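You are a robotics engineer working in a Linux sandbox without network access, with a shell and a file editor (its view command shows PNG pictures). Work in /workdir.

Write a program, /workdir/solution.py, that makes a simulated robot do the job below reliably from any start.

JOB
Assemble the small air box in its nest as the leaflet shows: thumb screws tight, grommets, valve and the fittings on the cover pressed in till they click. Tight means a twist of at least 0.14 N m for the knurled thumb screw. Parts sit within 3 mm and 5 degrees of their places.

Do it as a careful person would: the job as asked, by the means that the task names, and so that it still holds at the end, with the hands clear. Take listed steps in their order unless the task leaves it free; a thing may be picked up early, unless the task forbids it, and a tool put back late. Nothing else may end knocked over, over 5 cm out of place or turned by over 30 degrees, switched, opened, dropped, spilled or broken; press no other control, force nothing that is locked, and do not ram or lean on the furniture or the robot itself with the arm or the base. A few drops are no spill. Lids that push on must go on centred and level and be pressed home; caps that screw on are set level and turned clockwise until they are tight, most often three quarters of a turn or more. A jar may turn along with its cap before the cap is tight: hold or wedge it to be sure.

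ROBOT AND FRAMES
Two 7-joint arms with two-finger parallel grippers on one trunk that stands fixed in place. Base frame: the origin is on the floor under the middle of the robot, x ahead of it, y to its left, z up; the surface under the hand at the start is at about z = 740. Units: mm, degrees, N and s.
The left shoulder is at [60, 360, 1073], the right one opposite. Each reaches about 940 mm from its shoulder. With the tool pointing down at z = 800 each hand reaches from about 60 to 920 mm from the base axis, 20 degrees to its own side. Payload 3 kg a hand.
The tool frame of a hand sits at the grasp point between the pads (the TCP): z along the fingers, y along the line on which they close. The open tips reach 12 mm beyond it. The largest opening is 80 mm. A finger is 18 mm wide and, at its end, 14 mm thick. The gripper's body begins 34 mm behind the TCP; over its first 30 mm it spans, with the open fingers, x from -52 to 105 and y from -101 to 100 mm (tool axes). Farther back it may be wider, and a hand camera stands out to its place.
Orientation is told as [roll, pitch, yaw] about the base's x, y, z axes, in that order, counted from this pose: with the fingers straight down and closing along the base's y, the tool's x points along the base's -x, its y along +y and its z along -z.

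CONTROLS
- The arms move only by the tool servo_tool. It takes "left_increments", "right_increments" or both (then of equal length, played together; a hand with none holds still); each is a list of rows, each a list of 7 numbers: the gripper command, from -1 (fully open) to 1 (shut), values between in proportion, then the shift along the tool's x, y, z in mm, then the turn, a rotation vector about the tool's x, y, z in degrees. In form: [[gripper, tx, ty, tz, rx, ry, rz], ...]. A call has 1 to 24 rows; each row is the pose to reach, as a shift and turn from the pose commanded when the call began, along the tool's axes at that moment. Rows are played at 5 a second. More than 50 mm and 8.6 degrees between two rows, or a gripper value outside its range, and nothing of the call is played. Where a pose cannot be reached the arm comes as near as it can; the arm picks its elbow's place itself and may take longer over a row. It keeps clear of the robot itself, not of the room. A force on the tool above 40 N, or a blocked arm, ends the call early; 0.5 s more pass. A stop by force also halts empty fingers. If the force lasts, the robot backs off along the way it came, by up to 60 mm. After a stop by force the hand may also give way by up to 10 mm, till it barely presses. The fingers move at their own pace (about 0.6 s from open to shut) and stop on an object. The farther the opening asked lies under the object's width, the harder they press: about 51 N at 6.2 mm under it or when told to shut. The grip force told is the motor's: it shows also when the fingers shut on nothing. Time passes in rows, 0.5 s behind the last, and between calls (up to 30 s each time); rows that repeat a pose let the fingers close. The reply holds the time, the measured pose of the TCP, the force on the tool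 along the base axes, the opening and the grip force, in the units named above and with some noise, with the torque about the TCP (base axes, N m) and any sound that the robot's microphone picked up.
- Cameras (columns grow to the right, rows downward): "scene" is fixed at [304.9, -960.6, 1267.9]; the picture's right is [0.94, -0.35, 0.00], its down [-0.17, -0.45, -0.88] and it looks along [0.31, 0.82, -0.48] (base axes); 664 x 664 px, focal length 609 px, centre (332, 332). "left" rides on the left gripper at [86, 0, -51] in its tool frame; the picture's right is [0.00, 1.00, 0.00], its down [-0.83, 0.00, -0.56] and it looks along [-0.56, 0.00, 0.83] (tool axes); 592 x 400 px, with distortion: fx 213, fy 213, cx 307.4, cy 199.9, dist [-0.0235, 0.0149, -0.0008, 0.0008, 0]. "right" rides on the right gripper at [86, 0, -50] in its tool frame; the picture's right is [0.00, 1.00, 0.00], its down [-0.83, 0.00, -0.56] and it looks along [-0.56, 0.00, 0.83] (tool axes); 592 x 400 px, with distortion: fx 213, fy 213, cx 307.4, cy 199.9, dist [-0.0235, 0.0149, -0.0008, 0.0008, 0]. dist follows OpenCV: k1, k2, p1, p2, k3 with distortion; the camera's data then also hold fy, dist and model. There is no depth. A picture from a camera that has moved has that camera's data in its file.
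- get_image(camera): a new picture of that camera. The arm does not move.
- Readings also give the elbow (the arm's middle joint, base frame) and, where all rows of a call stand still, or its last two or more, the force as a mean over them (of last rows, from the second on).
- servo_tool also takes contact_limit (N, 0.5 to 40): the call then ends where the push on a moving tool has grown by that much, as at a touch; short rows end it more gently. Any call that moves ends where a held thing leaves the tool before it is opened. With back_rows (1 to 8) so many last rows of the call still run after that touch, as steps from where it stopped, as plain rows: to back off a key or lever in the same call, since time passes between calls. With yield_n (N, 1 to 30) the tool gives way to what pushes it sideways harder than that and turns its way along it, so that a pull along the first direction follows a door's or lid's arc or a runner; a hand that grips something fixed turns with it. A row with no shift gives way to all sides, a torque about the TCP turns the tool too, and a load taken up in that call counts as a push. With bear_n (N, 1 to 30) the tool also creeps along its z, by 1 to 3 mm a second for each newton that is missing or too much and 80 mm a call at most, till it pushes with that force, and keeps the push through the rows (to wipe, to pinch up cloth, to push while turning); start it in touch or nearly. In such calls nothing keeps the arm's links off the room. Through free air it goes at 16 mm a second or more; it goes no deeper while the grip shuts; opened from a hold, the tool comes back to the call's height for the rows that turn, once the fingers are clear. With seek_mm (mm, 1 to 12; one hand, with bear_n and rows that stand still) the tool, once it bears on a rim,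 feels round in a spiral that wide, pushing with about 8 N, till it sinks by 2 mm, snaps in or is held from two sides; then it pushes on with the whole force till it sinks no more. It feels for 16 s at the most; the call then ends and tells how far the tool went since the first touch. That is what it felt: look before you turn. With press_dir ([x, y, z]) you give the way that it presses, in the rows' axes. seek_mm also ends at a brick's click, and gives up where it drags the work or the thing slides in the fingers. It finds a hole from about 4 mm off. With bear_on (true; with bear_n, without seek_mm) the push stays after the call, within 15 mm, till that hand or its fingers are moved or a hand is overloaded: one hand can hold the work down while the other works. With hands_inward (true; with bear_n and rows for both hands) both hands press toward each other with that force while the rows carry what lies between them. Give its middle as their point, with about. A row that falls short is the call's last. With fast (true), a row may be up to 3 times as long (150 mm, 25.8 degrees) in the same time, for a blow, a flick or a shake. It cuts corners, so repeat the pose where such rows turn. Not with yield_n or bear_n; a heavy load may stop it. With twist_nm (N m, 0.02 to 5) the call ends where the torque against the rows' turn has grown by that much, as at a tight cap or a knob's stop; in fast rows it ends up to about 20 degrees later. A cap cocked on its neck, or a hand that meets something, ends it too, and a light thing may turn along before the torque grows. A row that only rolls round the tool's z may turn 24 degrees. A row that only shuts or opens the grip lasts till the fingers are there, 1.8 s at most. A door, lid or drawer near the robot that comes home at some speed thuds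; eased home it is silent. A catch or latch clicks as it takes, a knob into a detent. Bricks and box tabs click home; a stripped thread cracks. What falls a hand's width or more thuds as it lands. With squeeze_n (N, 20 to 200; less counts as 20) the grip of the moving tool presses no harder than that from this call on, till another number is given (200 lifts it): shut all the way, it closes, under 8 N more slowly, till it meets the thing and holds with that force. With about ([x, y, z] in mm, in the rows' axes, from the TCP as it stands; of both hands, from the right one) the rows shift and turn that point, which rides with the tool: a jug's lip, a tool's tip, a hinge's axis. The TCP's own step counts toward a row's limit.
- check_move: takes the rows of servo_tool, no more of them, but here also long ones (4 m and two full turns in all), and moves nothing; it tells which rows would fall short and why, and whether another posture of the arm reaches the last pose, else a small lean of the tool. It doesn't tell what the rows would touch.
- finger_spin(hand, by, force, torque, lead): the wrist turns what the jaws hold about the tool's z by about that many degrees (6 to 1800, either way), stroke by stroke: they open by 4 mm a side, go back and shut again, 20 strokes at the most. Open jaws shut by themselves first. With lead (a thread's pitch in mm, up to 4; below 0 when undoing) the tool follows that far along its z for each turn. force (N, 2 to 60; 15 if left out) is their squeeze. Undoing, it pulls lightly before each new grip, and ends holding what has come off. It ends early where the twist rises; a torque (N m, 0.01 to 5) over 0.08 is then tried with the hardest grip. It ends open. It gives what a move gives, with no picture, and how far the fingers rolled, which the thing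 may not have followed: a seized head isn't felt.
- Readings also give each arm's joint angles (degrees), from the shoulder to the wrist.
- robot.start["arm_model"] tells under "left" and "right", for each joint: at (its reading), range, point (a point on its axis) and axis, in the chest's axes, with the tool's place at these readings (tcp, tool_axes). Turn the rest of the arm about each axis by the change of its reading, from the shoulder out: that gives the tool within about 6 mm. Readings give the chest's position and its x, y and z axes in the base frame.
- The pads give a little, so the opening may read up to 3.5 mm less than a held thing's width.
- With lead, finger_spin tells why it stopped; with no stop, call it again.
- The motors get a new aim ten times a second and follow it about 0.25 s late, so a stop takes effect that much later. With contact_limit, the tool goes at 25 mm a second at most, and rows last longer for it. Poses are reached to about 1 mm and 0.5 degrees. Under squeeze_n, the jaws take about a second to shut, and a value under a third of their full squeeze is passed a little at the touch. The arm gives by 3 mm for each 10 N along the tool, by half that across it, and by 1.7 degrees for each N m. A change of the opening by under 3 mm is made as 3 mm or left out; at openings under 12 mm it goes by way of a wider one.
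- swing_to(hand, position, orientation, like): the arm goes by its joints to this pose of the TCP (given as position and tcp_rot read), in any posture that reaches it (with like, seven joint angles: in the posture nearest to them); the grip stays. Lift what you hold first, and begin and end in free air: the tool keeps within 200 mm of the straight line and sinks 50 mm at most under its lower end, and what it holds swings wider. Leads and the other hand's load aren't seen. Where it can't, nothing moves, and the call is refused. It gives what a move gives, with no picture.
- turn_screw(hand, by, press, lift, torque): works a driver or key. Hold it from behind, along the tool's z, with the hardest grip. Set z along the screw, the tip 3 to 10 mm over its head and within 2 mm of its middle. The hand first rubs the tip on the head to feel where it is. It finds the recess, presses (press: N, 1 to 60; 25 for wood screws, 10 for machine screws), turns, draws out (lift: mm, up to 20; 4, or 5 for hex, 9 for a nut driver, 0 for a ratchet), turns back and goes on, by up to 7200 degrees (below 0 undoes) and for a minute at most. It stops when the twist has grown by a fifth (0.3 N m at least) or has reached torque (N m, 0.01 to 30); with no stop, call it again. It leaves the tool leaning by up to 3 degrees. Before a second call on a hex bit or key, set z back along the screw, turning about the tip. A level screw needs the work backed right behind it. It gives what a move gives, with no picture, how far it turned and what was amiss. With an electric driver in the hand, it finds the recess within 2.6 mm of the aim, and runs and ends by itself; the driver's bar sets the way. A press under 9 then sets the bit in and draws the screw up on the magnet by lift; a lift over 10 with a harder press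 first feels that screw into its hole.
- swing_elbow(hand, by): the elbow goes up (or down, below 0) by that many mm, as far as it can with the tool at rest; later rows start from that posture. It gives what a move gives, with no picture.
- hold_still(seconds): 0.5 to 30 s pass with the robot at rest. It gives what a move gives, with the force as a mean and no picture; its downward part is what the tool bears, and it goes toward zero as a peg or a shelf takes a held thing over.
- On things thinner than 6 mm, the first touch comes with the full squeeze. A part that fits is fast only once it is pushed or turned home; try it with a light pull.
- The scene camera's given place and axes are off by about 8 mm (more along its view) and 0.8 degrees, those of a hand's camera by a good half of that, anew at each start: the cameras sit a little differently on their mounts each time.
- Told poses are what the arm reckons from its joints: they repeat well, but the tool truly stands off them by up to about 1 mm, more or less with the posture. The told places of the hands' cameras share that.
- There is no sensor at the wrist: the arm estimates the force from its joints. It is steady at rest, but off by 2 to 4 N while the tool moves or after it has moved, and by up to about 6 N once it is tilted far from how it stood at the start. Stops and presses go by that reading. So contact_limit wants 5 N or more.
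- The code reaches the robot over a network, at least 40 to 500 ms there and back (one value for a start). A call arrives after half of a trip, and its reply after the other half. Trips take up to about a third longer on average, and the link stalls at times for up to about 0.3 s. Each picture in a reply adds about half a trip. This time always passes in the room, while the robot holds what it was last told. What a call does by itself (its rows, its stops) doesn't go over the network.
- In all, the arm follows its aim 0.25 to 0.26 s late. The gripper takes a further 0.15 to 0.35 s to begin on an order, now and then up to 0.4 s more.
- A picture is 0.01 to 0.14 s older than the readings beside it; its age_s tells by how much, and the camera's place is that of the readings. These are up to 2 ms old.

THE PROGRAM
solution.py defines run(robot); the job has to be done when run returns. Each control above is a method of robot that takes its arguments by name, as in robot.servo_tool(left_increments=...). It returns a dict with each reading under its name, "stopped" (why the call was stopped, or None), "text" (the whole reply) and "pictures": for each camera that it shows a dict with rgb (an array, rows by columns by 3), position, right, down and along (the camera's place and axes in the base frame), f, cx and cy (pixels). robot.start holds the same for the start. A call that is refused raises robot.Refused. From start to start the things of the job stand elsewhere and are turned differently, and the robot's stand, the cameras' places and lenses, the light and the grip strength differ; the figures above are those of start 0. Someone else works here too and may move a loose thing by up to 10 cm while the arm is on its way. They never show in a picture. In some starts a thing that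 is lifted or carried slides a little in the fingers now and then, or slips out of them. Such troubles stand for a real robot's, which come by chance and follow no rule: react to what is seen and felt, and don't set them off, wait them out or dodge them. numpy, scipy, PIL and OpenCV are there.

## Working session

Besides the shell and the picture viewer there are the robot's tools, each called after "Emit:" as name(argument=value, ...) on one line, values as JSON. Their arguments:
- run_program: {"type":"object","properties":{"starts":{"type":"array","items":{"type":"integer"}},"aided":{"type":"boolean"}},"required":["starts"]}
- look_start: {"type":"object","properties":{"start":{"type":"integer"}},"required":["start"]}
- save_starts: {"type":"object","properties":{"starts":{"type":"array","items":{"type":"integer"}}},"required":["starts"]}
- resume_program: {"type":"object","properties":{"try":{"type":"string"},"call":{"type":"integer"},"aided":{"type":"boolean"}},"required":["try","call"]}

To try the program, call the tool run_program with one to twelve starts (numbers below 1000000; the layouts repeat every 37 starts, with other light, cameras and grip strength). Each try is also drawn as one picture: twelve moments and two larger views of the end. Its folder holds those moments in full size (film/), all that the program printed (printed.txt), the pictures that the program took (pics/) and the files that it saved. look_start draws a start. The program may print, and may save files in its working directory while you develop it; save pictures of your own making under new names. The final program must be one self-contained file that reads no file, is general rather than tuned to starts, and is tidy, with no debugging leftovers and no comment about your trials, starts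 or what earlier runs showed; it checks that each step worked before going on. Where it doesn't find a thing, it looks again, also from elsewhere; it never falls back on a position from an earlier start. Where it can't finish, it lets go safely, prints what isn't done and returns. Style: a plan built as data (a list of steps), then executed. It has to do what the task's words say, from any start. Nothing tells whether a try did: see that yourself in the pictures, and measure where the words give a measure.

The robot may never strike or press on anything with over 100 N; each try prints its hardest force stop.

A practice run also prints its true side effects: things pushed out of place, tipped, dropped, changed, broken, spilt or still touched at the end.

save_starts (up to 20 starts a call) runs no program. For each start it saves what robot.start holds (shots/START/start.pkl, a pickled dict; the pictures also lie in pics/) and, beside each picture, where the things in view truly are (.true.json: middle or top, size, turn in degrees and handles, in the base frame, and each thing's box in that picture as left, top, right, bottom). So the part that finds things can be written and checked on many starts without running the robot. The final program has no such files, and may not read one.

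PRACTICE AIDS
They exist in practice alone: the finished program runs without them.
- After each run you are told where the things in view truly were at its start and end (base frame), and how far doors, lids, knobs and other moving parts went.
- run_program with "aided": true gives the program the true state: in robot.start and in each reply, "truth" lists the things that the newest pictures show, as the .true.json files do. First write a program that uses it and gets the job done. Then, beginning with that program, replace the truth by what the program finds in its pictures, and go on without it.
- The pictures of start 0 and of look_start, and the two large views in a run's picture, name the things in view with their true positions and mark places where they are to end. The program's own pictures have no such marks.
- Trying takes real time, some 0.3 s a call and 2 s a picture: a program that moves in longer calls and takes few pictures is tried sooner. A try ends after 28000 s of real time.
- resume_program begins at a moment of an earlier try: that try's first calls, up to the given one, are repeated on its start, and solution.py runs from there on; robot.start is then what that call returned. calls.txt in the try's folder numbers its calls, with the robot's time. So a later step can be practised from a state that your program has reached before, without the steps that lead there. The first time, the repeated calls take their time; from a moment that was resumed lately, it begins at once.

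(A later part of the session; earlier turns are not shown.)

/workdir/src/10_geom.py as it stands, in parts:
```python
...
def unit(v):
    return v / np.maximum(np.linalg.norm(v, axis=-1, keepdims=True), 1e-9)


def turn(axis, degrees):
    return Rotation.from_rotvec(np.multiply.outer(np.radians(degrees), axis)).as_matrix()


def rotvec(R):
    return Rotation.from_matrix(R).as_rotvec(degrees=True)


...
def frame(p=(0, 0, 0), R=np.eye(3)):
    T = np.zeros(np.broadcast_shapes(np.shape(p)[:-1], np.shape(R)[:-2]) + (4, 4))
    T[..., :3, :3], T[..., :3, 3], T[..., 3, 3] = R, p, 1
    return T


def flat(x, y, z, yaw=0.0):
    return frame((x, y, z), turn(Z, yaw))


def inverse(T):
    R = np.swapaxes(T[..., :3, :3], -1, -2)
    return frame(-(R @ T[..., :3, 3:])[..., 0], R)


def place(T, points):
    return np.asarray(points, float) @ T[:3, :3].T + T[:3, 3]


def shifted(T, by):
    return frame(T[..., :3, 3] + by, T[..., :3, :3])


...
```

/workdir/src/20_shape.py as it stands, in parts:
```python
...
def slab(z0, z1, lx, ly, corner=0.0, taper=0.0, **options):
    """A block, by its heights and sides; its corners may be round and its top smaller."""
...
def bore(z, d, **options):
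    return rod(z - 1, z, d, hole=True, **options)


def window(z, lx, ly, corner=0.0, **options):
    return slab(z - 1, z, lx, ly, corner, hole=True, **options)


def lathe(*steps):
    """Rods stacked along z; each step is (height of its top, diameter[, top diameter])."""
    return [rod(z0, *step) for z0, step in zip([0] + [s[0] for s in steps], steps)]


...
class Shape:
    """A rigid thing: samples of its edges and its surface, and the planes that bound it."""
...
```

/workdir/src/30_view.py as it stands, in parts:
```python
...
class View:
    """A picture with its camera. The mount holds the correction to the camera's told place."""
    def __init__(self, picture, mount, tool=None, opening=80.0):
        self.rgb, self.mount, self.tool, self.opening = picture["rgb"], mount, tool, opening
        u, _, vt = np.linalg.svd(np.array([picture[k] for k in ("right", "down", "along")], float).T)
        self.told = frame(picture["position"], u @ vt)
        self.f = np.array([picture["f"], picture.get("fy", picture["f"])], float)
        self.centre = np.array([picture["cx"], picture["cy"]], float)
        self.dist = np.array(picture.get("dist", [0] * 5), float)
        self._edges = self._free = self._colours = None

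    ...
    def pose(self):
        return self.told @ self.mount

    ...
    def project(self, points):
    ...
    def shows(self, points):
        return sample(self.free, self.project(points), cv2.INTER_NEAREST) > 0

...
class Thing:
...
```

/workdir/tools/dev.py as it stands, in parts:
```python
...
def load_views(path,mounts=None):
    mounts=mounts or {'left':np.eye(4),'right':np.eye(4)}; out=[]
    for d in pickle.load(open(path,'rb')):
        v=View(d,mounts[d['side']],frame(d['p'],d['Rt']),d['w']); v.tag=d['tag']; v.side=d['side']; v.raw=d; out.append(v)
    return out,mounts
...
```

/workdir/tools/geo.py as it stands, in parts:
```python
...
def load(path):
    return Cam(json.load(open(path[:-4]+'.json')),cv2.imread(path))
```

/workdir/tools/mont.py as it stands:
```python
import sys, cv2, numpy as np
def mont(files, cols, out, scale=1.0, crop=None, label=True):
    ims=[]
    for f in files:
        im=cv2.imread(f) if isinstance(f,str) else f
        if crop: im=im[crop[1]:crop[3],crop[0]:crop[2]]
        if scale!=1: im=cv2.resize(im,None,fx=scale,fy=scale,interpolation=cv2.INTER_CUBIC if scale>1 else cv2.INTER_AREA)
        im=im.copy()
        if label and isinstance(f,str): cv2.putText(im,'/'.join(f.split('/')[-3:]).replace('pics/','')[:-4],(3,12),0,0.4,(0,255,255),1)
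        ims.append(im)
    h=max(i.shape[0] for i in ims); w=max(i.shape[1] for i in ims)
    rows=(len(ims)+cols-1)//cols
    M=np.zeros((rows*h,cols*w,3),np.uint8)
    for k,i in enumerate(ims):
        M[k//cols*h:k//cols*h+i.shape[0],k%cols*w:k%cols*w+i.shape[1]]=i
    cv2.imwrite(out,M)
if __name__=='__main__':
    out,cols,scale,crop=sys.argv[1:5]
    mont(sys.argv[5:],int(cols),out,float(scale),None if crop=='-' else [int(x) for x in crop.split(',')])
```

View /workdir/v/a.png

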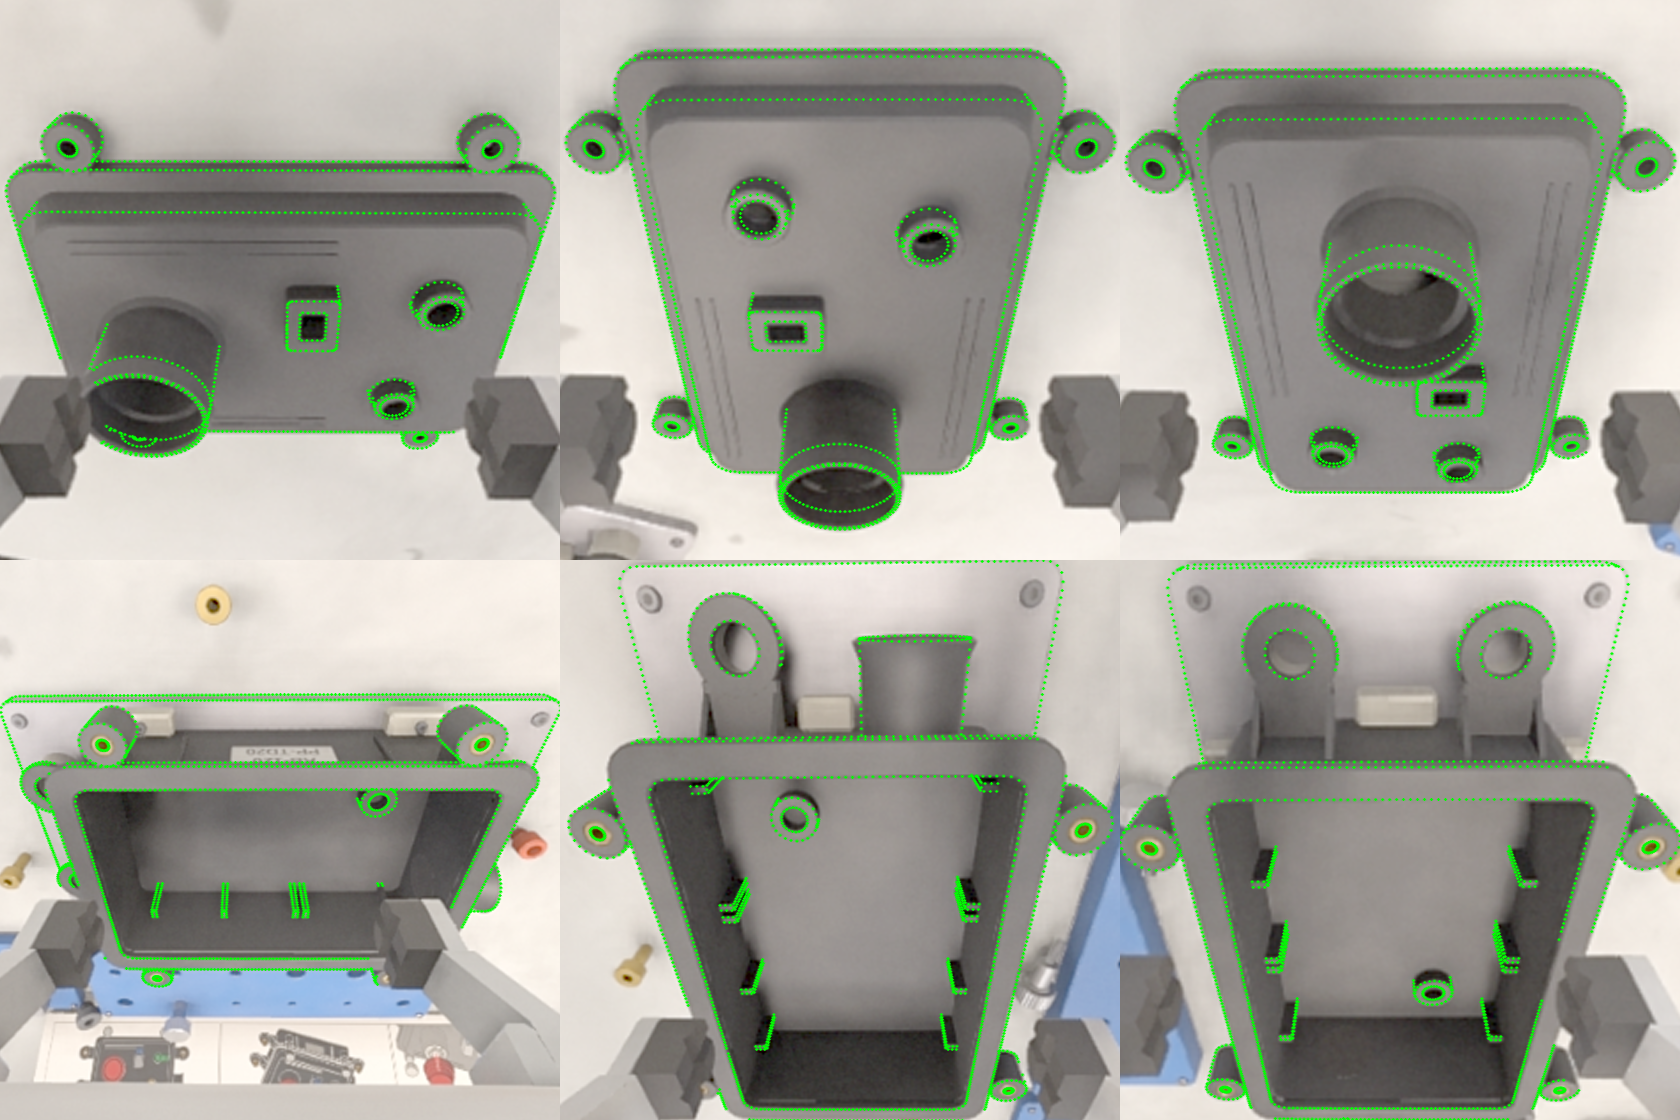

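```bash
cd /workdir; python3 - <<'E'
import pickle
s=pickle.load(open('shots/0/start.pkl','rb'))
print([k for k in s])
for side in('left','right'):
    m=s['arm_model'][side]; print(type(m)); print(m)
print(s['chest position'] if 'chest position' in s else None)
E
cat runs/008_start0/calls.txt | head -20; cat runs/005_start0/printed.txt | head -30
```

```text
['stopped', 'text', 't', 'left_position', 'left_tcp_rot', 'left_force', 'left_ft_torque', 'left_gripper_width', 'left_finger_force', 'left_joint angles', 'left_elbow', 'right_position', 'right_tcp_rot', 'right_force', 'right_ft_torque', 'right_gripper_width', 'right_finger_force', 'right_joint angles', 'right_elbow', 'chest position', 'chest axes', 'pictures', 'arm_model']
<class 'dict'>
{'at': [10.4, -4.32, 5.49, 120.99, 0.44, 63.24, 15.68], 'range': [[-164.0, 164.0], [-99.0, 99.0], [-164.0, 164.0], [6.0, 174.0], [-164.0, 164.0], [-33.0, 179.0], [-209.0, 119.0]], 'point': [[60.0, 360.0, 0.0], [60.0, 360.0, 0.0], [36.6, 364.3, 315.1], [115.7, 341.7, 321.3], [481.5, 238.4, 222.5], [481.5, 238.4, 222.5], [566.4, 214.6, 115.6]], 'axis': [[0.0, 0.0, -1.0], [0.1806, 0.9836, 0.0], [0.0741, -0.0136, -0.9972], [0.2736, 0.9618, 0.0072], [-0.8602, 0.2414, 0.4491], [0.2703, 0.9628, 0.0004], [-0.0013, 0.0, 1.0]], 'slides': [False, False, False, False, False, False, False], 'tcp': [566.5, 214.6, 15.6], 'tool_axes': [[-1.0, 0.0001, -0.0013], [0.0001, 1.0, 0.0], [0.0013, 0.0, -1.0]]}
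<class 'dict'>
{'at': [2.33, -5.09, 0.09, 131.52, 0.01, 53.56, 2.43], 'range': [[-164.0, 164.0], [-99.0, 99.0], [-164.0, 164.0], [6.0, 174.0], [-164.0, 164.0], [-33.0, 179.0], [-209.0, 119.0]], 'point': [[60.0, -360.0, 0.0], [60.0, -360.0, 0.0], [32.0, -361.1, 314.8], [114.1, -357.7, 322.1], [471.7, -342.6, 160.4], [471.7, -342.6, 160.4], [559.7, -338.9, 53.4]], 'axis': [[0.0, 0.0, 1.0], [-0.0406, 0.9992, 0.0], [-0.0886, -0.0036, 0.9961], [-0.0422, 0.9991, -0.0001], [0.8038, 0.0339, -0.5939], [-0.0421, 0.9991, 0.0], [0.0002, 0.0, -1.0]], 'slides': [False, False, False, False, False, False, False], 'tcp': [559.7, -338.9, -46.6], 'tool_axes': [[-1.0, 0.0002, -0.0002], [0.0002, 1.0, 0.0], [0.0002, 0.0, -1.0]]}
[-0.1, -0.2, 1073.0]
1 2.0 s servo_tool
2 3.5 s servo_tool
3 6.0 s servo_tool
4 7.0 s servo_tool
5 7.2 s get_image
6 8.8 s servo_tool
7 9.0 s get_image
8 10.0 s servo_tool
9 13.1 s servo_tool
10 14.1 s servo_tool
11 14.3 s get_image
12 16.0 s servo_tool
13 16.2 s get_image
14 17.4 s servo_tool
15 20.7 s servo_tool
16 21.8 s servo_tool
17 21.9 s get_image
18 23.5 s servo_tool
19 23.7 s get_image
20 24.7 s servo_tool
205 90 [ 949.8   90.7 1002.9] [ 956.69195659   90.         1003.82044162] [15.4, 73.9, 8.0, 28.4, -35.8, 32.8, 36.7]
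205 0 [ 949.4   88.  1003.9] [ 956.69195659    0.         1003.82044162] [17.2, 74.9, 3.1, 26.4, -29.6, 33.0, 35.0]
205 -80 [ 946.7   79.4 1003.3] [ 956.69195659  -80.         1003.82044162] [18.4, 75.2, 0.8, 25.9, -27.5, 33.1, 35.3]
205 -160 [ 945.3   76.4 1002.7] [ 956.69195659 -160.         1003.82044162] [18.7, 75.2, 0.5, 26.0, -27.5, 33.3, 35.5]
205 -220 [ 944.8   74.4 1001.5] [ 956.69195659 -220.         1003.82044162] [18.9, 75.3, 0.4, 26.0, -27.5, 33.3, 35.8]
125 -220 [905.9  74.9 931.5] [ 918.37195659 -220.          933.66044162] [22.8, 61.6, -9.0, 59.7, -37.7, 14.5, 55.0]
125 -140 [906.4 154.  931.6] [ 918.37195659 -140.          933.66044162] [17.6, 56.3, -9.4, 70.0, -38.7, 6.8, 52.5]
125 -60 [905.5 234.5 931.4] [918.37195659 -60.         933.66044162] [10.1, 53.2, -7.1, 76.3, -39.0, 1.2, 47.2]
125 20 [906.1 314.4 931.3] [918.37195659  20.         933.66044162] [-0.4, 52.1, -0.6, 79.1, -38.9, -1.6, 38.9]
125 100 [905.6 394.3 931.5] [918.37195659 100.         933.66044162] [-13.2, 52.9, 9.2, 79.4, -39.1, -1.8, 28.6]
85 100 [886.6 394.  896.2] [899.21195659 100.         898.58044162] [-8.5, 53.3, 1.3, 83.5, -38.8, -8.3, 32.9]
85 0 [886.8 294.3 896.3] [899.21195659   0.         898.58044162] [9.2, 53.2, -11.6, 84.0, -31.9, -8.1, 40.2]
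85 -100 [887.1 194.1 896.1] [ 899.21195659 -100.          898.58044162] [21.6, 56.0, -18.6, 79.3, -31.2, -3.2, 49.9]
85 -200 [886.6  94.4 896.2] [ 899.21195659 -200.          898.58044162] [30.1, 60.9, -21.2, 70.1, -27.4, 4.9, 53.8]
[645.8 224.3 868.3] [658.33758607 -70.         870.45753167] [10.5, 44.1, 0.6, 81.0, 5.9, 88.2, 8.9]
[645.7 293.8 808.5] [658.33758607   0.         810.45753167] [6.5, 47.9, -1.4, 83.9, 4.2, 82.0, 3.2]
[645.5 153.9 808.9] [ 658.33758607 -140.          810.45753167] [14.4, 53.0, 2.8, 74.7, 7.1, 85.0, 13.9]
[593.3 224.3 848.1] [606. -70. 850.] [15.8, 21.1, -1.5, 127.2, 1.7, 31.9, 12.9]
t: 57.4
left_position: [607.6, 174.1, 848.0]
left_tcp_rot: [-0.1, 0.0, 90.1]
left_force: [-0.2, 1.4, 0.8]
left_ft_torque: [-0.01, 0.01, 0.08]
left_gripper_width: 80.0
left_finger_force: 0.1
left_joint angles: [30.4, 25.0, -11.5, 121.3, 8.4, 34.4, 103.1]
left_elbow: [247.2, 269.9, 1325.0]
right_position: [450.0, -499.7, 1050.1]
right_tcp_rot: [0.0, 0.0, 0.0]
right_force: [1.2, -0.8, 0.5]
```

```bash
cd /workdir; python3 - <<'E'
import sys; sys.path.insert(0,'tools')
from dev import *
M0,L=pickle.load(open('v/m2.pkl','rb'))
V,M=load_views('runs/008_start0/views.pkl',M0)
ims=[]
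def crop(v,p,half,size=200,gain=1.4):
    uv=v.project(np.array(p,float)); k=size/2/(half*213/np.linalg.norm(v.eye-p))
    A=np.array([[k,0,size/2-k*uv[0]],[0,k,size/2-k*uv[1]]])
    return cv2.warpAffine((255*(v.rgb[...,::-1]/255.)**(1/gain)).astype('u1'),A,(size,size),flags=cv2.INTER_CUBIC)
def best(p,k=4):
    l=[(np.linalg.norm(v.eye-p),n) for n,v in enumerate(V) if v.shows(np.array([p],float)+[[0,0,0],[0,0,10],[10,0,0],[-10,0,0]]).all()]
    return [V[n] for d,n in sorted(l)[:2*k:2]]
for p,h in(((523,140,749),20),((818,-208,759),20),((645,-215,752),20),((625,108,749),18),((592,156,748),28),((748,-321,763),20),((886,-398,748),26),((792,-254,758),28),((809,-306,765),30),((755,-392,765),38)):
    ims+=[crop(v,p,h) for v in best(p)]
mont(ims,8,'v/a.png')
E
```

```text
(no output)
```

View /workdir/v/a.png

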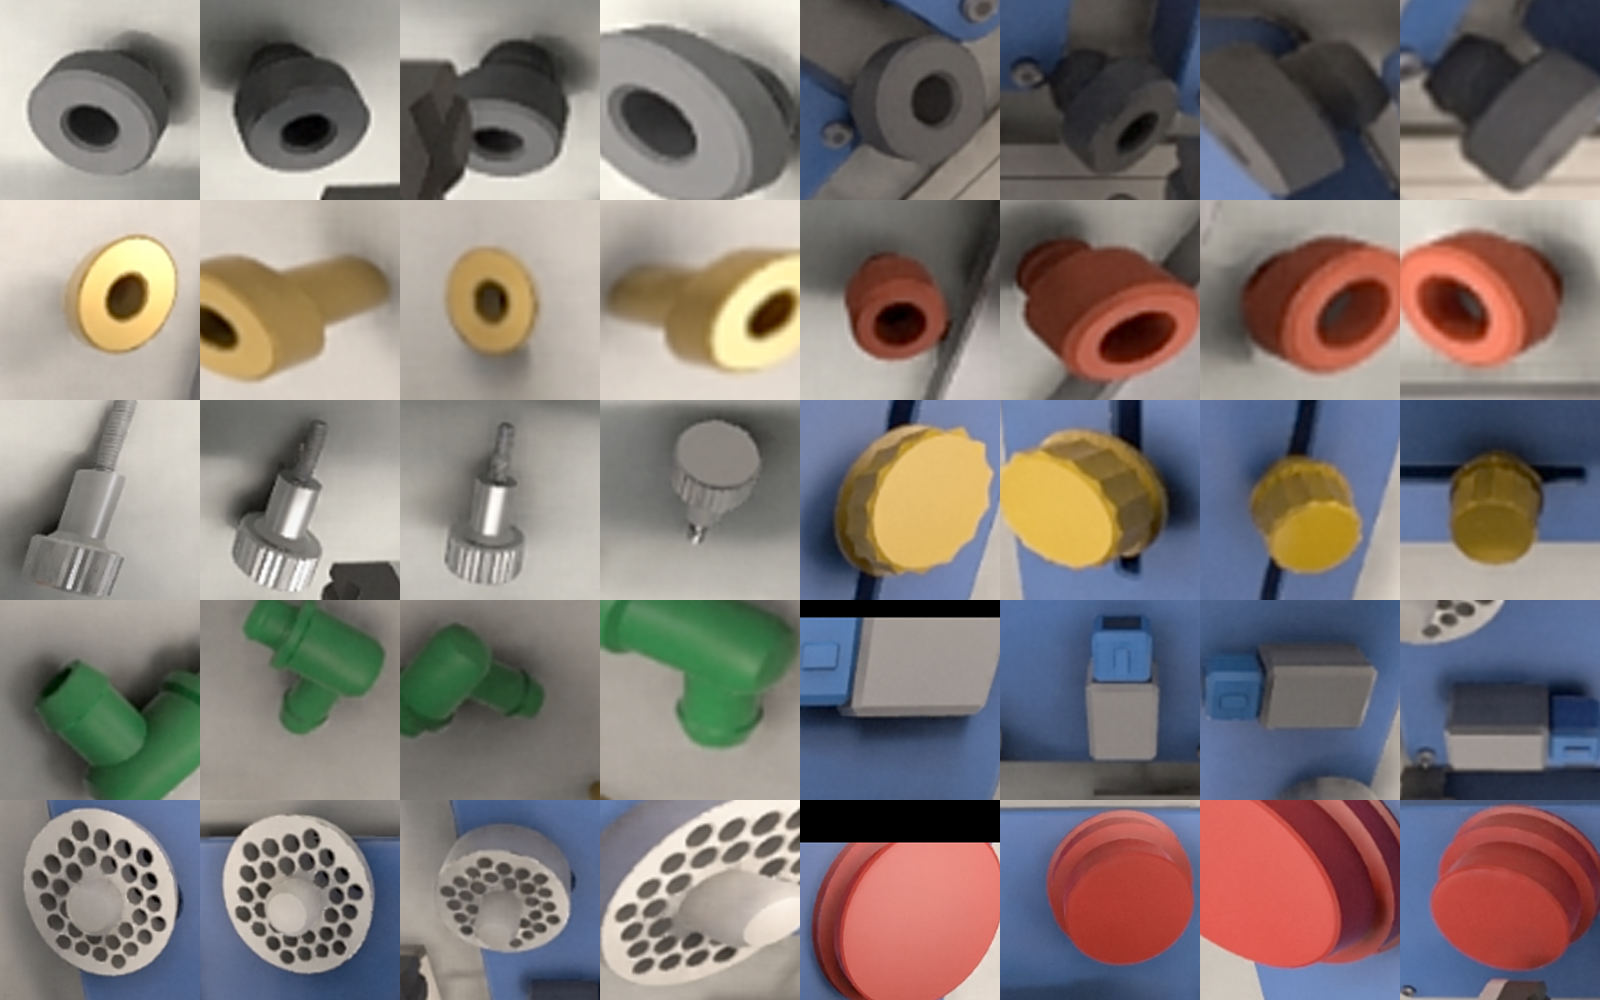

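```bash
cd /workdir
cat > src/25_parts.py <<'E'

# --------------------------------------------------------------------- parts
# A part's z points up once it is fitted, and its origin is the middle of its underside.

SIGNS = (1, -1)
LUGS = [(70 * a, 77.1 * b) for a in SIGNS for b in SIGNS]
EARS = [(-118, -34), (118, -34), (118, 34)]
VALVE_BOSS, BUNG_BOSS, ELBOW_BOSS, SENSOR_BOSS, TUBE = (-55.9, -22.1), (-47.3, 27.6), (-57.6, -23.3), (-12.1, -18.1), (46, 0)


def walls(z0, z1, lx, ly, thick):
    """Four unseen walls inside a rectangle."""
    return [slab(z0, z1, lx - 6, thick, at=(0, s * (ly - thick) / 2), drawn=False) for s in SIGNS] \
        + [slab(z0, z1, thick, ly - 6, at=(s * (lx - thick) / 2, 0), drawn=False) for s in SIGNS]


def housing():
    pieces = [slab(0, 7.7, 282, 150.2, 7, colour="steel"), slab(7.7, 9.5, 178, 118, drawn=False),
              slab(59, 62, 195.7, 135.7, 11.8, solid=False), window(62, 174.5, 114.5, 7),
              rod(9.5, 19.3, 19.3, at=VALVE_BOSS), bore(19.3, 10.9, at=VALVE_BOSS),
              rod(-121, -88, 34, T=ALONG_X, at=(-33, 24)), *walls(9.5, 59, 180, 120, 3), *walls(59, 62, 195.7, 135.7, 10.6)]
    for at in LUGS:
        pieces += [rod(45, 62.2, 17.5, at=at, sides=16), bore(62.2, 4.4, at=at, sides=16)]
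    for x, y in EARS:
        pieces += [rod(21, 24.8, 29.8, at=(x, y)), bore(24.8, 15.5, at=(x, y)),
                   slab(21, 24.8, 28, 25, at=(np.sign(x) * 104, y), drawn=False),
                   slab(24.8, 36, 13, 25, at=(np.sign(x) * 96.5, y), drawn=False)]
    for x, s in itertools.product((-74, -21.2, -14.8, 30, 74), SIGNS):
        pieces.append(slab(9.5, 33.3, 2.7, 7, at=(x, s * 53.8)))
    return pieces


def cover():
    pieces = [slab(0, 7, 195.6, 135.6, 11.7), slab(7, 22.7, 180, 120, 11, taper=5), rod(22.7, 57.6, 44, at=TUBE),
              bore(57.6, 41.2, at=TUBE), slab(22.7, 31.7, 18.3, 24.1, 2, at=SENSOR_BOSS),
              window(31.7, 9.4, 13.5, at=SENSOR_BOSS)]
    for at in LUGS:
        pieces += [rod(0, 10, 17.2, at=at, sides=16), bore(10, 6.1, at=at, sides=16)]
    for at in (BUNG_BOSS, ELBOW_BOSS):
        pieces += [rod(22.7, 31.5, 19, 16, at=at, sides=16), bore(31.5, 11.6, at=at, sides=16)]
    return pieces


def grid():
    pieces = [slab(0, 8.6, 171.1, 111.1, 6.7, solid=False), window(8.6, 164.1, 104.1, 3), slab(0, 9, 164, 10.7),
              *walls(0, 8.6, 171.1, 111.1, 3.5)]
    for s in SIGNS:
        pieces += [slab(0, 8, 2.5, 104, at=(s * 27.9, 0)), slab(0, 6, 1.8, 104, at=(s * 57.6, 0))]
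        pieces += [slab(0, 6, 54, 1.8, at=(s * 55, t * 27.8)) for t in SIGNS]
    return pieces


def long_tray():
    return [slab(0, 20, 289.7, 95.9, 6, colour="tray")] + [bore(20, d, at=at, sides=16) for at, d in TRAY_HOLES]


TRAY_HOLES = [((48 * k - 120, y), d) for y, row in ((-23, (15, 15, 15, 8.7, 8.7, 8.7)), (23, (11, 6.1, 6.1, 6.1, 6.1, 12.9)))
              for k, d in enumerate(row)]

SHAPES = {
    "housing": Shape(housing(), 3),
    "long tray": Shape(long_tray(), 3),
    "short tray": Shape([slab(0, 13, 249.8, 95.7, 6, colour="tray"), window(13, 114.3, 3.6, at=(-58.2, -27.9))], 3),
    "cover": Shape(cover(), 3),
    "grid": Shape(grid(), 3),
    "filter": Shape([slab(0, 19.9, 167.2, 106.2, 4), slab(19.9, 22.7, 185.8, 125.7, 7.8), window(22.7, 161.8, 103.8, 3),
                     slab(22.7, 36, 50.9, 10.5)], 3),
    "baffle": Shape([slab(0, 21.4, 2.5, 111.5), slab(13.6, 22, 11.5, 39.2)]),
    "grommet": Shape(lathe((10.1, 13), (18, 21.6)) + [bore(18, 9.1)]),
    "bush": Shape(lathe((17.1, 7.2), (25, 13.4)) + [bore(25, 5.4)]),
    "valve": Shape(lathe((8, 9.2), (18, 15.5)) + [bore(18, 8.5)]),
    "screw": Shape(lathe((16.2, 4.9), (32.6, 11), (43, 21.3))),
    "bung": Shape(lathe((8, 10.5), (10, 19), (21, 15.7))),
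    "straightener": Shape(lathe((13.5, 39.2), (26, 11.9))),
    "cap": Shape(lathe((1.5, 55.1), (12, 51.1), (26.2, 41.3))),
    "elbow": Shape(lathe((8, 10.8), (10, 18.7), (27.5, 15.7), (30.5, 15.7, 10.7))
                   + [rod(0, 25.8, 10.6, T=ALONG_X, at=(-21.9, 0))]),
    "sensor": Shape([slab(0, 11.1, 12.6, 8.6), slab(11.1, 24.1, 26, 18.1), slab(14.5, 23.1, 14.1, 14.1, at=(20, 0))]),
}
E
cat > src/40_arm.py <<'E'

# ---------------------------------------------------------------------- arms

class Chain:
    """An arm's kinematics, for many postures at once."""

    def __init__(self, start, side):
        model = start["arm_model"][side]
        chest = frame(start["chest position"], np.array(start["chest axes"]).T)
        self.at, self.limits = np.array(model["at"]), np.array(model["range"])
        self.points, self.axes = place(chest, model["point"]), unit(np.array(model["axis"]) @ chest[:3, :3].T)
        self.tool = chest @ frame(model["tcp"], Rotation.from_matrix(np.array(model["tool_axes"]).T).as_matrix())

    def forward(self, q):
        """The tool's poses, and the joints' points and axes."""
        R, p = np.tile(np.eye(3), (len(q), 1, 1)), np.zeros((len(q), 3))
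        points, axes = [], []
        for point, axis, by in zip(self.points, self.axes, (q - self.at).T):
            points.append(R @ point + p)
            axes.append(R @ axis)
            R = R @ turn(axis, by)
            p = points[-1] - R @ point
        return frame(p, R) @ self.tool, np.stack(points, 1), np.stack(axes, 1)

    def solve(self, poses):
        """Postures with the elbow up, and how many degrees each is from a limit (below 0: out of reach)."""
        out = poses[:, :3, 3] - 207 * poses[:, :3, 2] - self.points[0]
        q = np.tile([0.0, 30, 0, 110, 0, 40, -45], (len(poses), 1))
        q[:, 0] = np.degrees(np.arctan2(out[:, 1], out[:, 0])) * self.axes[0, 2]
        start, _, axes = self.forward(q)
        across = np.swapaxes(start[:, :3, :3], 1, 2) @ poses[:, :3, :3]
        roll = np.degrees(np.arctan2(across[:, 1, 0] - across[:, 0, 1], across[:, 0, 0] + across[:, 1, 1]))
        q[:, 6] += roll * np.sign(np.sum(axes[:, 6] * start[:, :3, 2], 1))
        for _ in range(16):
            reached, points, axes = self.forward(q)
            miss = np.c_[(poses[:, :3, 3] - reached[:, :3, 3]) / 5,
                         rotvec(poses[:, :3, :3] @ np.swapaxes(reached[:, :3, :3], 1, 2))]
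            J = np.concatenate([np.radians(np.cross(axes, reached[:, None, :3, 3] - points)) / 5, axes], 2)
            ease = -0.3 * q * [0, 0, 1, 0, 0.2, 0, 0]
            wanted = miss - np.einsum("nji,nj->ni", J, ease)
            step = ease + (J @ np.linalg.solve(np.swapaxes(J, 1, 2) @ J + 0.004 * np.eye(6), wanted[..., None]))[..., 0]
            q += step * np.minimum(1, 25 / np.maximum(np.abs(step).max(1, keepdims=True), 1e-6))
            q[:, 3] = np.maximum(q[:, 3], 28)
        q[:, 6] = (q[:, 6] + 225) % 360 - 225
        room = np.minimum(q - self.limits[:, 0], self.limits[:, 1] - q)
        room[:, 3] = np.minimum(room[:, 3], q[:, 3] - 28)
        return q, np.where(np.abs(miss).max(1) < 0.5, room.min(1), -1)


def between(A, B, mm=45.0, degrees=8.0):
    """Poses from A (left out) to B along the straight way."""
    distance, turned = gap(A, B)
    t = np.linspace(0, 1, int(np.ceil(max(distance / mm, turned / degrees, 1))) + 1)[1:, None]
    way = Rotation.from_rotvec(rotvec(A[:3, :3].T @ B[:3, :3]) * t, degrees=True).as_matrix()
    return list(frame(A[:3, 3] + (B[:3, 3] - A[:3, 3]) * t, A[:3, :3] @ way))


class Arm:
    def __init__(self, robot, side):
        self.robot, self.side, self.chain = robot, side, Chain(robot.start, side)
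        self.mount = np.eye(4)
        self.read(robot.start)
        self.asked = self.opening

    def read(self, reply):
        rpy = Rotation.from_euler("xyz", reply[self.side + "_tcp_rot"], degrees=True)
        self.pose = frame(reply[self.side + "_position"], rpy.as_matrix() @ DOWN)
        self.joints, self.force = (np.array(reply[self.side + k], float) for k in ("_joint angles", "_force"))
        self.opening, self.reply = reply[self.side + "_gripper_width"], reply
        return reply

    def rows(self, poses):
        steps = inverse(self.pose) @ np.array(poses)
        rows = np.c_[np.full(len(steps), 1 - self.asked / 40), steps[:, :3, 3], rotvec(steps[:, :3, :3])]
        return {self.side + "_increments": rows.tolist()}

    def play(self, poses, opening=None, **options):
        """Runs through the poses. False if the arm was stopped or fell short."""
        self.asked = self.asked if opening is None else float(np.clip(opening, 0, 80))
        for first in range(0, len(poses), 24):
            reply = self.read(self.robot.servo_tool(**self.rows(poses[first:first + 24]), **options))
            if reply["stopped"] or any("out of reach" in key for key in reply):
                return False
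        return True

    def move(self, pose, opening=None, speed=225.0, **options):
        return self.play(between(self.pose, pose, speed / 5) + [pose], opening, **options)

    def settle(self, pose, within=0.25):
        """Takes out what a move has left over."""
        for _ in range(2):
            if gap(self.pose, pose)[0] > within:
                self.play([pose, pose])

    def jaws(self, opening, **options):
        self.play([self.pose], opening, **options)

    def look(self):
        reply = self.read(self.robot.get_image(camera=self.side))
        return View(reply["pictures"][self.side], self.mount, self.pose, self.opening)
E
python3 - <<'E'
import sys; sys.path.insert(0,'tools')
import time; t=time.time()
from dev import *
print(time.time()-t,{k:(len(s.points),len(s.skin)) for k,s in SHAPES.items()})
s=pickle.load(open('shots/0/start.pkl','rb'))
V,M=load_views('runs/008_start0/views.pkl')
for side in('left','right'):
    c=Chain(s,side); vs=[v for v in V if v.side==side]
    T=np.array([v.tool for v in vs]); q0=np.array([v.raw['q'] for v in vs])
    print('fk err',np.linalg.norm(c.forward(q0)[0][:,:3,3]-T[:,:3,3],axis=1).max())
    t=time.time(); q,room=c.solve(T); print(time.time()-t)
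    np.set_printoptions(precision=0)
    for a,b,r in list(zip(q,q0,room))[::3]: print(a,b,round(r))
t=time.time(); c.solve(np.repeat(T,20,0)); print(len(T)*20,time.time()-t)
E
```

```text
0.9721741676330566 {'housing': (2572, 29144), 'long tray': (844, 11150), 'short tray': (618, 9206), 'cover': (1782, 12617), 'grid': (1614, 5678), 'filter': (998, 9747), 'baffle': (348, 1528), 'grommet': (312, 514), 'bush': (384, 286), 'valve': (312, 250), 'screw': (600, 646), 'bung': (336, 390), 'straightener': (432, 1126), 'cap': (648, 2038), 'elbow': (732, 654), 'sensor': (202, 833)}
fk err 1.4421818904794081
0.007292032241821289
[ 19.  26.  -0. 132.  -0.  22.  19.] [ 16.  26.   3. 132.  -3.  22.  21.] 42
[ 13.  23.   0. 138.   1.  19. -77.] [ -5.  24.  16. 137. -18.  20. -64.] 36
[  23.   29.   -0.  118.   -0.   33. -147.] [  -8.   34.   30.  117.  -29.   37. -128.] 56
[ 17.  29.   0. 119.   0.  32. -74.] [  1.  30.  16. 119. -14.  33. -64.] 55
[  7.   2.  -0. 162.  -1.  16.  93.] [ 22.   2. -14. 162.   0.  16.  92.] 12
[ 15.  -5.   0. 172.  -1.  13.  10.] [ 15.  -5.   0. 172.  -1.  13.  10.] 2
[  15.   -2.    0.  169.    2.   14. -173.] [  14.   -2.    1.  168.    2.   14. -173.] 5
[   1.   48.    0.   85.    0.   46. -186.] [   6.   48.   -6.   85.    6.   47. -190.] 23
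[ 1. 45.  0. 91.  0. 44. -7.] [ 30.  53. -36.  89.  37.  51. -27.] 54
[  6.  38.  -0. 104.  -0.  38.  89.] [ 50.  54. -50. 100.  52.  52.  59.] 30
[ 30.  63.   0.  53.   0.  65. -60.] [ 41.  65. -21.  52.  21.  67. -67.] 25
fk err 1.5783851156931639
0.008452415466308594
[ 26.  34.   0. 100.  -0.  46.  26.] [ 20.  35.   6. 100.  -5.  46.  29.] 65
[ 32.  34.  -0. 101.  -0.  45. 122.] [ 43.  34. -13. 101.  10.  46. 116.] -3
[ 30.  32.   0. 105.   0.  43. -60.] [ 14.  33.  18. 105. -14.  44. -51.] 67
[  25.   37.   -0.   95.   -0.   48. -155.] [  -1.   42.   31.   94.  -27.   51. -139.] 54
[  4.  46.  -0.  91.  -0.  43. -86.] [ -6.  47.  11.  90. -12.  44. -80.] 53
[  3.  38.   0. 106.   0.  36.   3.] [  8.  38.  -6. 106.   6.  37.  -1.] 61
[ 8. 55.  0. 75.  0. 50. 68.] [ 20.  56. -16.  75.  17.  52.  59.] 44
[ 9. 44.  0. 95.  0. 42.  9.] [14. 44. -5. 94.  6. 42.  6.] 55
[ -3.  69.   0.  49.   0.  63. -93.] [ -8.  69.  10.  48. -10.  63. -89.] 21
[-4. 54. -0. 76. -0. 50. -4.] [-4. 54. -0. 76.  0. 50. -4.] 45
[-21.  36.   0. 113.   0.  31.  52.] [ -7.  37. -14. 112.  16.  32.  42.] 61
[-24.  30.   0. 124.   1.  26. -40.] [-24.  30.   1. 124.   0.  26. -40.] 50
[  -5.    8.    0.  148.    1.   24. -212.] [ -51.   11.   43.  148.  -17.   25. -199.] -3
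[  -9.   16.    0.  135.    1.   29. -125.] [ -32.   17.   22.  135.  -12.   30. -116.] 39
[ -7.  15.   0. 137.   0.  28.  57.] [ -2.  15.  -4. 137.   2.  28.  55.] 37
900 0.08016753196716309
```

```bash
cd /workdir; cat > exp/x.py <<'E'
import pickle
np.set_printoptions(precision=1,suppress=True,linewidth=170)
PICS=[]
def extra(r): return {k:v for k,v in r.items() if not k.startswith(('left_','right_','chest','left joints','right joints','stops so far','stopped in')) and k not in('text','t','pictures','truth') and v is not None}
def say(a,tag): print(f'{tag}: t={a.reply["t"]:.0f} p',a.pose[:3,3],'F',a.force,'w',a.opening,'gf',a.reply[a.side+'_finger_force'],extra(a.reply),flush=True)
def pic(a,tag=''):
    v=a.look(); d=dict(a.reply['pictures'][a.side]); d.update(p=a.pose[:3,3],Rt=a.pose[:3,:3],q=a.joints,w=a.opening,side=a.side,tag=tag); PICS.append(d); pickle.dump(PICS,open('views.pkl','wb')); return v
def tool(p,yaw=0,lean=0): return frame(p,turn(Z,yaw)@turn(Y,lean)@DOWN)
def up(T,h): return shifted(T,h*Z)
def arms(robot):
    L,R=Arm(robot,'left'),Arm(robot,'right')
    M=pickle.load(open('/workdir/v/m2.pkl','rb'))[0]; L.mount[:]=M['left']; R.mount[:]=M['right']; return L,R
def over(a,T,h=920,opening=None):
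    p=a.pose.copy(); p[2,3]=max(p[2,3],h); q=T.copy(); q[2,3]=max(q[2,3],h)
    a.play(between(a.pose,p)+between(p,q)+between(q,T,30)+[T],opening); a.settle(T)
def pick(a,T,w,force=30):
    over(a,up(T,30),opening=w+14); a.move(T,speed=60); a.settle(T); a.jaws(0,squeeze_n=force); say(a,'grip'); a.move(up(T,30),speed=80)
H=flat(609.8,-49.55,740,-90)
def hp(at,z): return place(H,[*at,z])
def press(a,p,yaw,n=30):
    T=tool(p+12*Z,yaw); a.move(up(a.pose,25)); a.move(up(T,max(8,a.pose[2,3]-T[2,3])),0); a.move(up(T,8)); a.settle(up(T,8))
    a.play([a.pose]*8,bear_n=6); say(a,'touch')
    a.play([a.pose]*10,bear_n=n); say(a,'press'); a.move(up(a.pose,25))
E
cat > mk.sh <<'E'
#!/bin/bash
cat src/[1-8]*.py exp/x.py > solution.py; cat >> solution.py
E
chmod +x mk.sh; ./mk.sh <<'E'
def run(robot):
    L,R=arms(robot)
    R.move(tool((400,-520,1000)))
    # grommet
    pick(L,tool((523,140,740+23.5),-90),21.6); pic(L,'grommet held')
    T=tool(hp(EARS[0],24.8-10.1+23.5),-90)
    over(L,up(T,16)); v=pic(L,'grommet over')
    h=fit(Thing('housing',SHAPES['housing'],H),[v],stiff=LEVEL); print(h.pose[:3,3],h.score)
    T=shifted(T,h.pose[:3,3]-H[:3,3]); print('seat',T[:3,3]); L.settle(up(T,16))
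    L.move(up(T,-3),speed=8,contact_limit=6); say(L,'lower')
    L.play([L.pose]*10,bear_n=15); say(L,'bear15')
    L.play([L.pose]*10,bear_n=30); say(L,'bear30')
    L.jaws(36); L.move(up(L.pose,25)); pic(L,'grommet in')
    press(L,T[:3,3]-5.5*Z,-90)
    # bush
    pick(L,tool((491,-80,740+30),-90),13.4); pic(L,'bush held')
    B=up(T,-23.5+18-17.1+30); print('seat',B[:3,3])
    over(L,up(B,23)); pic(L,'bush over')
    L.move(up(B,-3),speed=8,contact_limit=6); say(L,'lower')
    L.play([L.pose]*10,bear_n=15); say(L,'bear15')
    L.play([L.pose]*10,bear_n=30); say(L,'bear30')
    L.jaws(28); L.move(up(L.pose,25)); pic(L,'bush in')
    press(L,B[:3,3]-5*Z,-90)
    # valve
    pick(L,tool((625,108,740+23),-90),15.5); pic(L,'valve held')
    T=tool(hp(VALVE_BOSS,19.3-8+23),-90)
    over(L,up(T,14)); v=pic(L,'valve over')
    h=fit(Thing('housing',SHAPES['housing'],H),[v],stiff=LEVEL); print(h.pose[:3,3],h.score)
    T=shifted(T,h.pose[:3,3]-H[:3,3]); print('seat',T[:3,3]); L.settle(up(T,14))
    L.move(up(T,-3),speed=8,contact_limit=6); say(L,'lower')
    L.jaws(28); L.move(up(L.pose,15)); pic(L,'valve in')
    press(L,T[:3,3]-5*Z,-90)
    over(L,tool((400,400,1000)))
    # baffle
    pick(R,tool((625,-568,740+26),-74+90),11.5); pic(R,'baffle held')
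    T=tool(hp((-18,0),9.5+26),0)
    over(R,up(T,30)); v=pic(R,'baffle over')
    h=fit(Thing('housing',SHAPES['housing'],H),[v],stiff=LEVEL); print(h.pose[:3,3],h.score)
    T=shifted(T,h.pose[:3,3]-H[:3,3]); print('seat',T[:3,3]); R.settle(up(T,30))
    R.move(up(T,-3),speed=8,contact_limit=6); say(R,'lower')
    R.play([R.pose]*10,bear_n=15); say(R,'bear15')
    R.jaws(28); R.move(up(R.pose,45)); pic(R,'baffle in')
E
```

```text
(no output)
```

Emit:
run_program(starts=[0])

```text
start 0: the program crashed; ended at 16 s after 10 calls; force stops 0; side effects: ab grommet is still touched; picture: runs/009_start0/film.png
truly, at the start (base frame, mm): water baffle middle [625.0, -568.0, 751.0], turned -74.0 degrees; support grid middle [715.0, 354.0, 744.0], turned -97.0 degrees; small filter element middle [417.0, 272.0, 758.0], turned -96.0 degrees; small air box cover middle [539.0, -384.0, 769.0], turned 116.0 degrees; brass bush middle [491.0, -80.0, 752.0], turned 118.0 degrees; brass bush middle [933.0, -365.0, 752.0], turned 106.0 degrees; brass bush middle [645.0, -215.0, 752.0], turned 102.0 degrees; flow straightener middle [809.0, -306.0, 766.0], turned -20.0 degrees; mounting grommet middle [715.0, 353.0, 758.0], turned -49.0 degrees; mounting grommet middle [523.0, 140.0, 749.0], turned 106.0 degrees; mounting grommet middle [818.0, -208.0, 759.0], turned 173.0 degrees; knurled thumb screw middle [592.0, 156.0, 748.0], turned -2.0 degrees; knurled thumb screw middle [537.0, 214.0, 748.0], turned 150.0 degrees; knurled thumb screw middle [715.0, -87.0, 751.0], turned 80.0 degrees; knurled thumb screw middle [798.0, -122.0, 765.0], turned -90.0 degrees; drain valve middle [625.0, 108.0, 749.0], turned -91.0 degrees
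truly, at the end (base frame, mm): water baffle middle [625.0, -568.0, 751.0], turned -74.0 degrees; support grid middle [715.0, 354.0, 744.0], turned -97.0 degrees; small filter element middle [417.0, 272.0, 758.0], turned -96.0 degrees; small air box cover middle [539.0, -384.0, 769.0], turned 116.0 degrees; brass bush middle [491.0, -80.0, 752.0], turned 118.0 degrees; brass bush middle [933.0, -365.0, 752.0], turned 106.0 degrees; brass bush middle [645.0, -215.0, 752.0], turned 102.0 degrees; flow straightener middle [809.0, -306.0, 766.0], turned -20.0 degrees; mounting grommet middle [522.0, 139.0, 779.0], turned 112.0 degrees; mounting grommet middle [818.0, -208.0, 759.0], turned 173.0 degrees; knurled thumb screw middle [592.0, 156.0, 748.0], turned -2.0 degrees; knurled thumb screw middle [537.0, 214.0, 748.0], turned 150.0 degrees; knurled thumb screw middle [715.0, -87.0, 751.0], turned 80.0 degrees; knurled thumb screw middle [798.0, -122.0, 765.0], turned -90.0 degrees; drain valve middle [625.0, 108.0, 749.0], turned -91.0 degrees; blanking bung middle [748.0, -321.0, 764.0], turned -155.0 degrees
grip: t=15 p [523.3 140.4 763.9] F [0.3 0.5 0.3] w 12.7 gf 20.2 {}
Traceback (most recent call last):
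  File "solution.py", line 653, in run
    pick(L,tool((523,140,740+23.5),-90),21.6); pic(L,'grommet held')
                                               ~~~^^^^^^^^^^^^^^^^^^
  File "solution.py", line 632, in pic
    v=a.look(); d=dict(a.reply['pictures'][a.side]); d.update(p=a.pose[:3,3],Rt=a.pose[:3,:3],q=a.joints,w=a.opening,side=a.side,tag=tag); PICS.append(d); pickle.dump(PICS,open('views.pkl','wb')); return v
  File "solution.py", line 624, in look
    reply = self.read(self.robot.get_image(camera=self.side))
  File "solution.py", line 591, in read
    rpy = Rotation.from_euler("xyz", reply[self.side + "_tcp_rot"], degrees=True)
                                     ~~~~~^^^^^^^^^^^^^^^^^^^^^^^^
KeyError: 'left_tcp_rot'
```

```bash
cd /workdir; python3 - <<'E'
import re
s=open('src/40_arm.py').read()
s=s.replace('''        reply = self.read(self.robot.get_image(camera=self.side))
        return View(reply["pictures"][self.side], self.mount, self.pose, self.opening)''','''        picture = self.robot.get_image(camera=self.side)["pictures"][self.side]
        return View(picture, self.mount, self.pose, self.opening)''')
s=s.replace('''        self.rgb, self.mount''','''        self.rgb, self.mount''')
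open('src/40_arm.py','w').write(s)
s=open('exp/x.py').read()
s=s.replace("v=a.look(); d=dict(a.reply['pictures'][a.side]);","d=dict(a.robot.get_image(camera=a.side)['pictures'][a.side]); v=View(d,a.mount,a.pose,a.opening);")
open('exp/x.py','w').write(s)
E
sed -n '/^def run/,$p' solution.py > exp/e1.py; ./mk.sh < exp/e1.py; ls runs/009_start0/pics; python3 tools/mont.py v/a.png 1 3 200,200,420,380 runs/009_start0/pics/*left.png
```

```text
000_left.json
000_left.png
000_right.json
000_right.png
000_scene.json
000_scene.png
012_left.json
012_left.png
```

View /workdir/v/a.png

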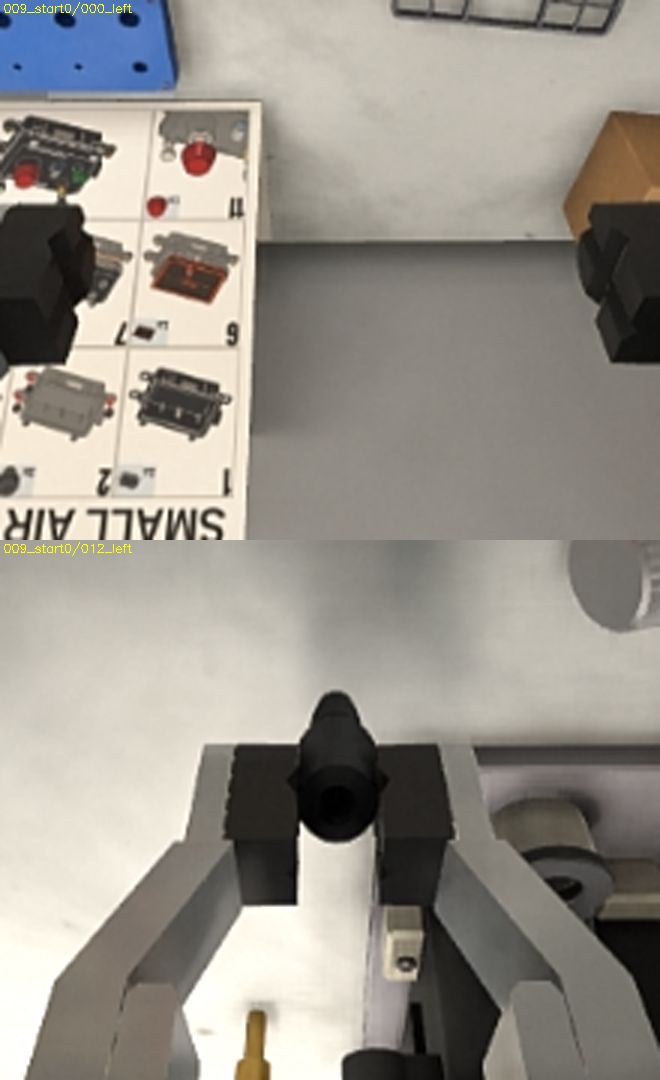

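```bash
cd /workdir; sed -i 's/a.jaws(0,squeeze_n=force)/a.jaws(w-3.5 if w in(21.6,15.5) else 0,squeeze_n=force)/' exp/x.py; ./mk.sh < exp/e1.py
```

```text
(no output)
```

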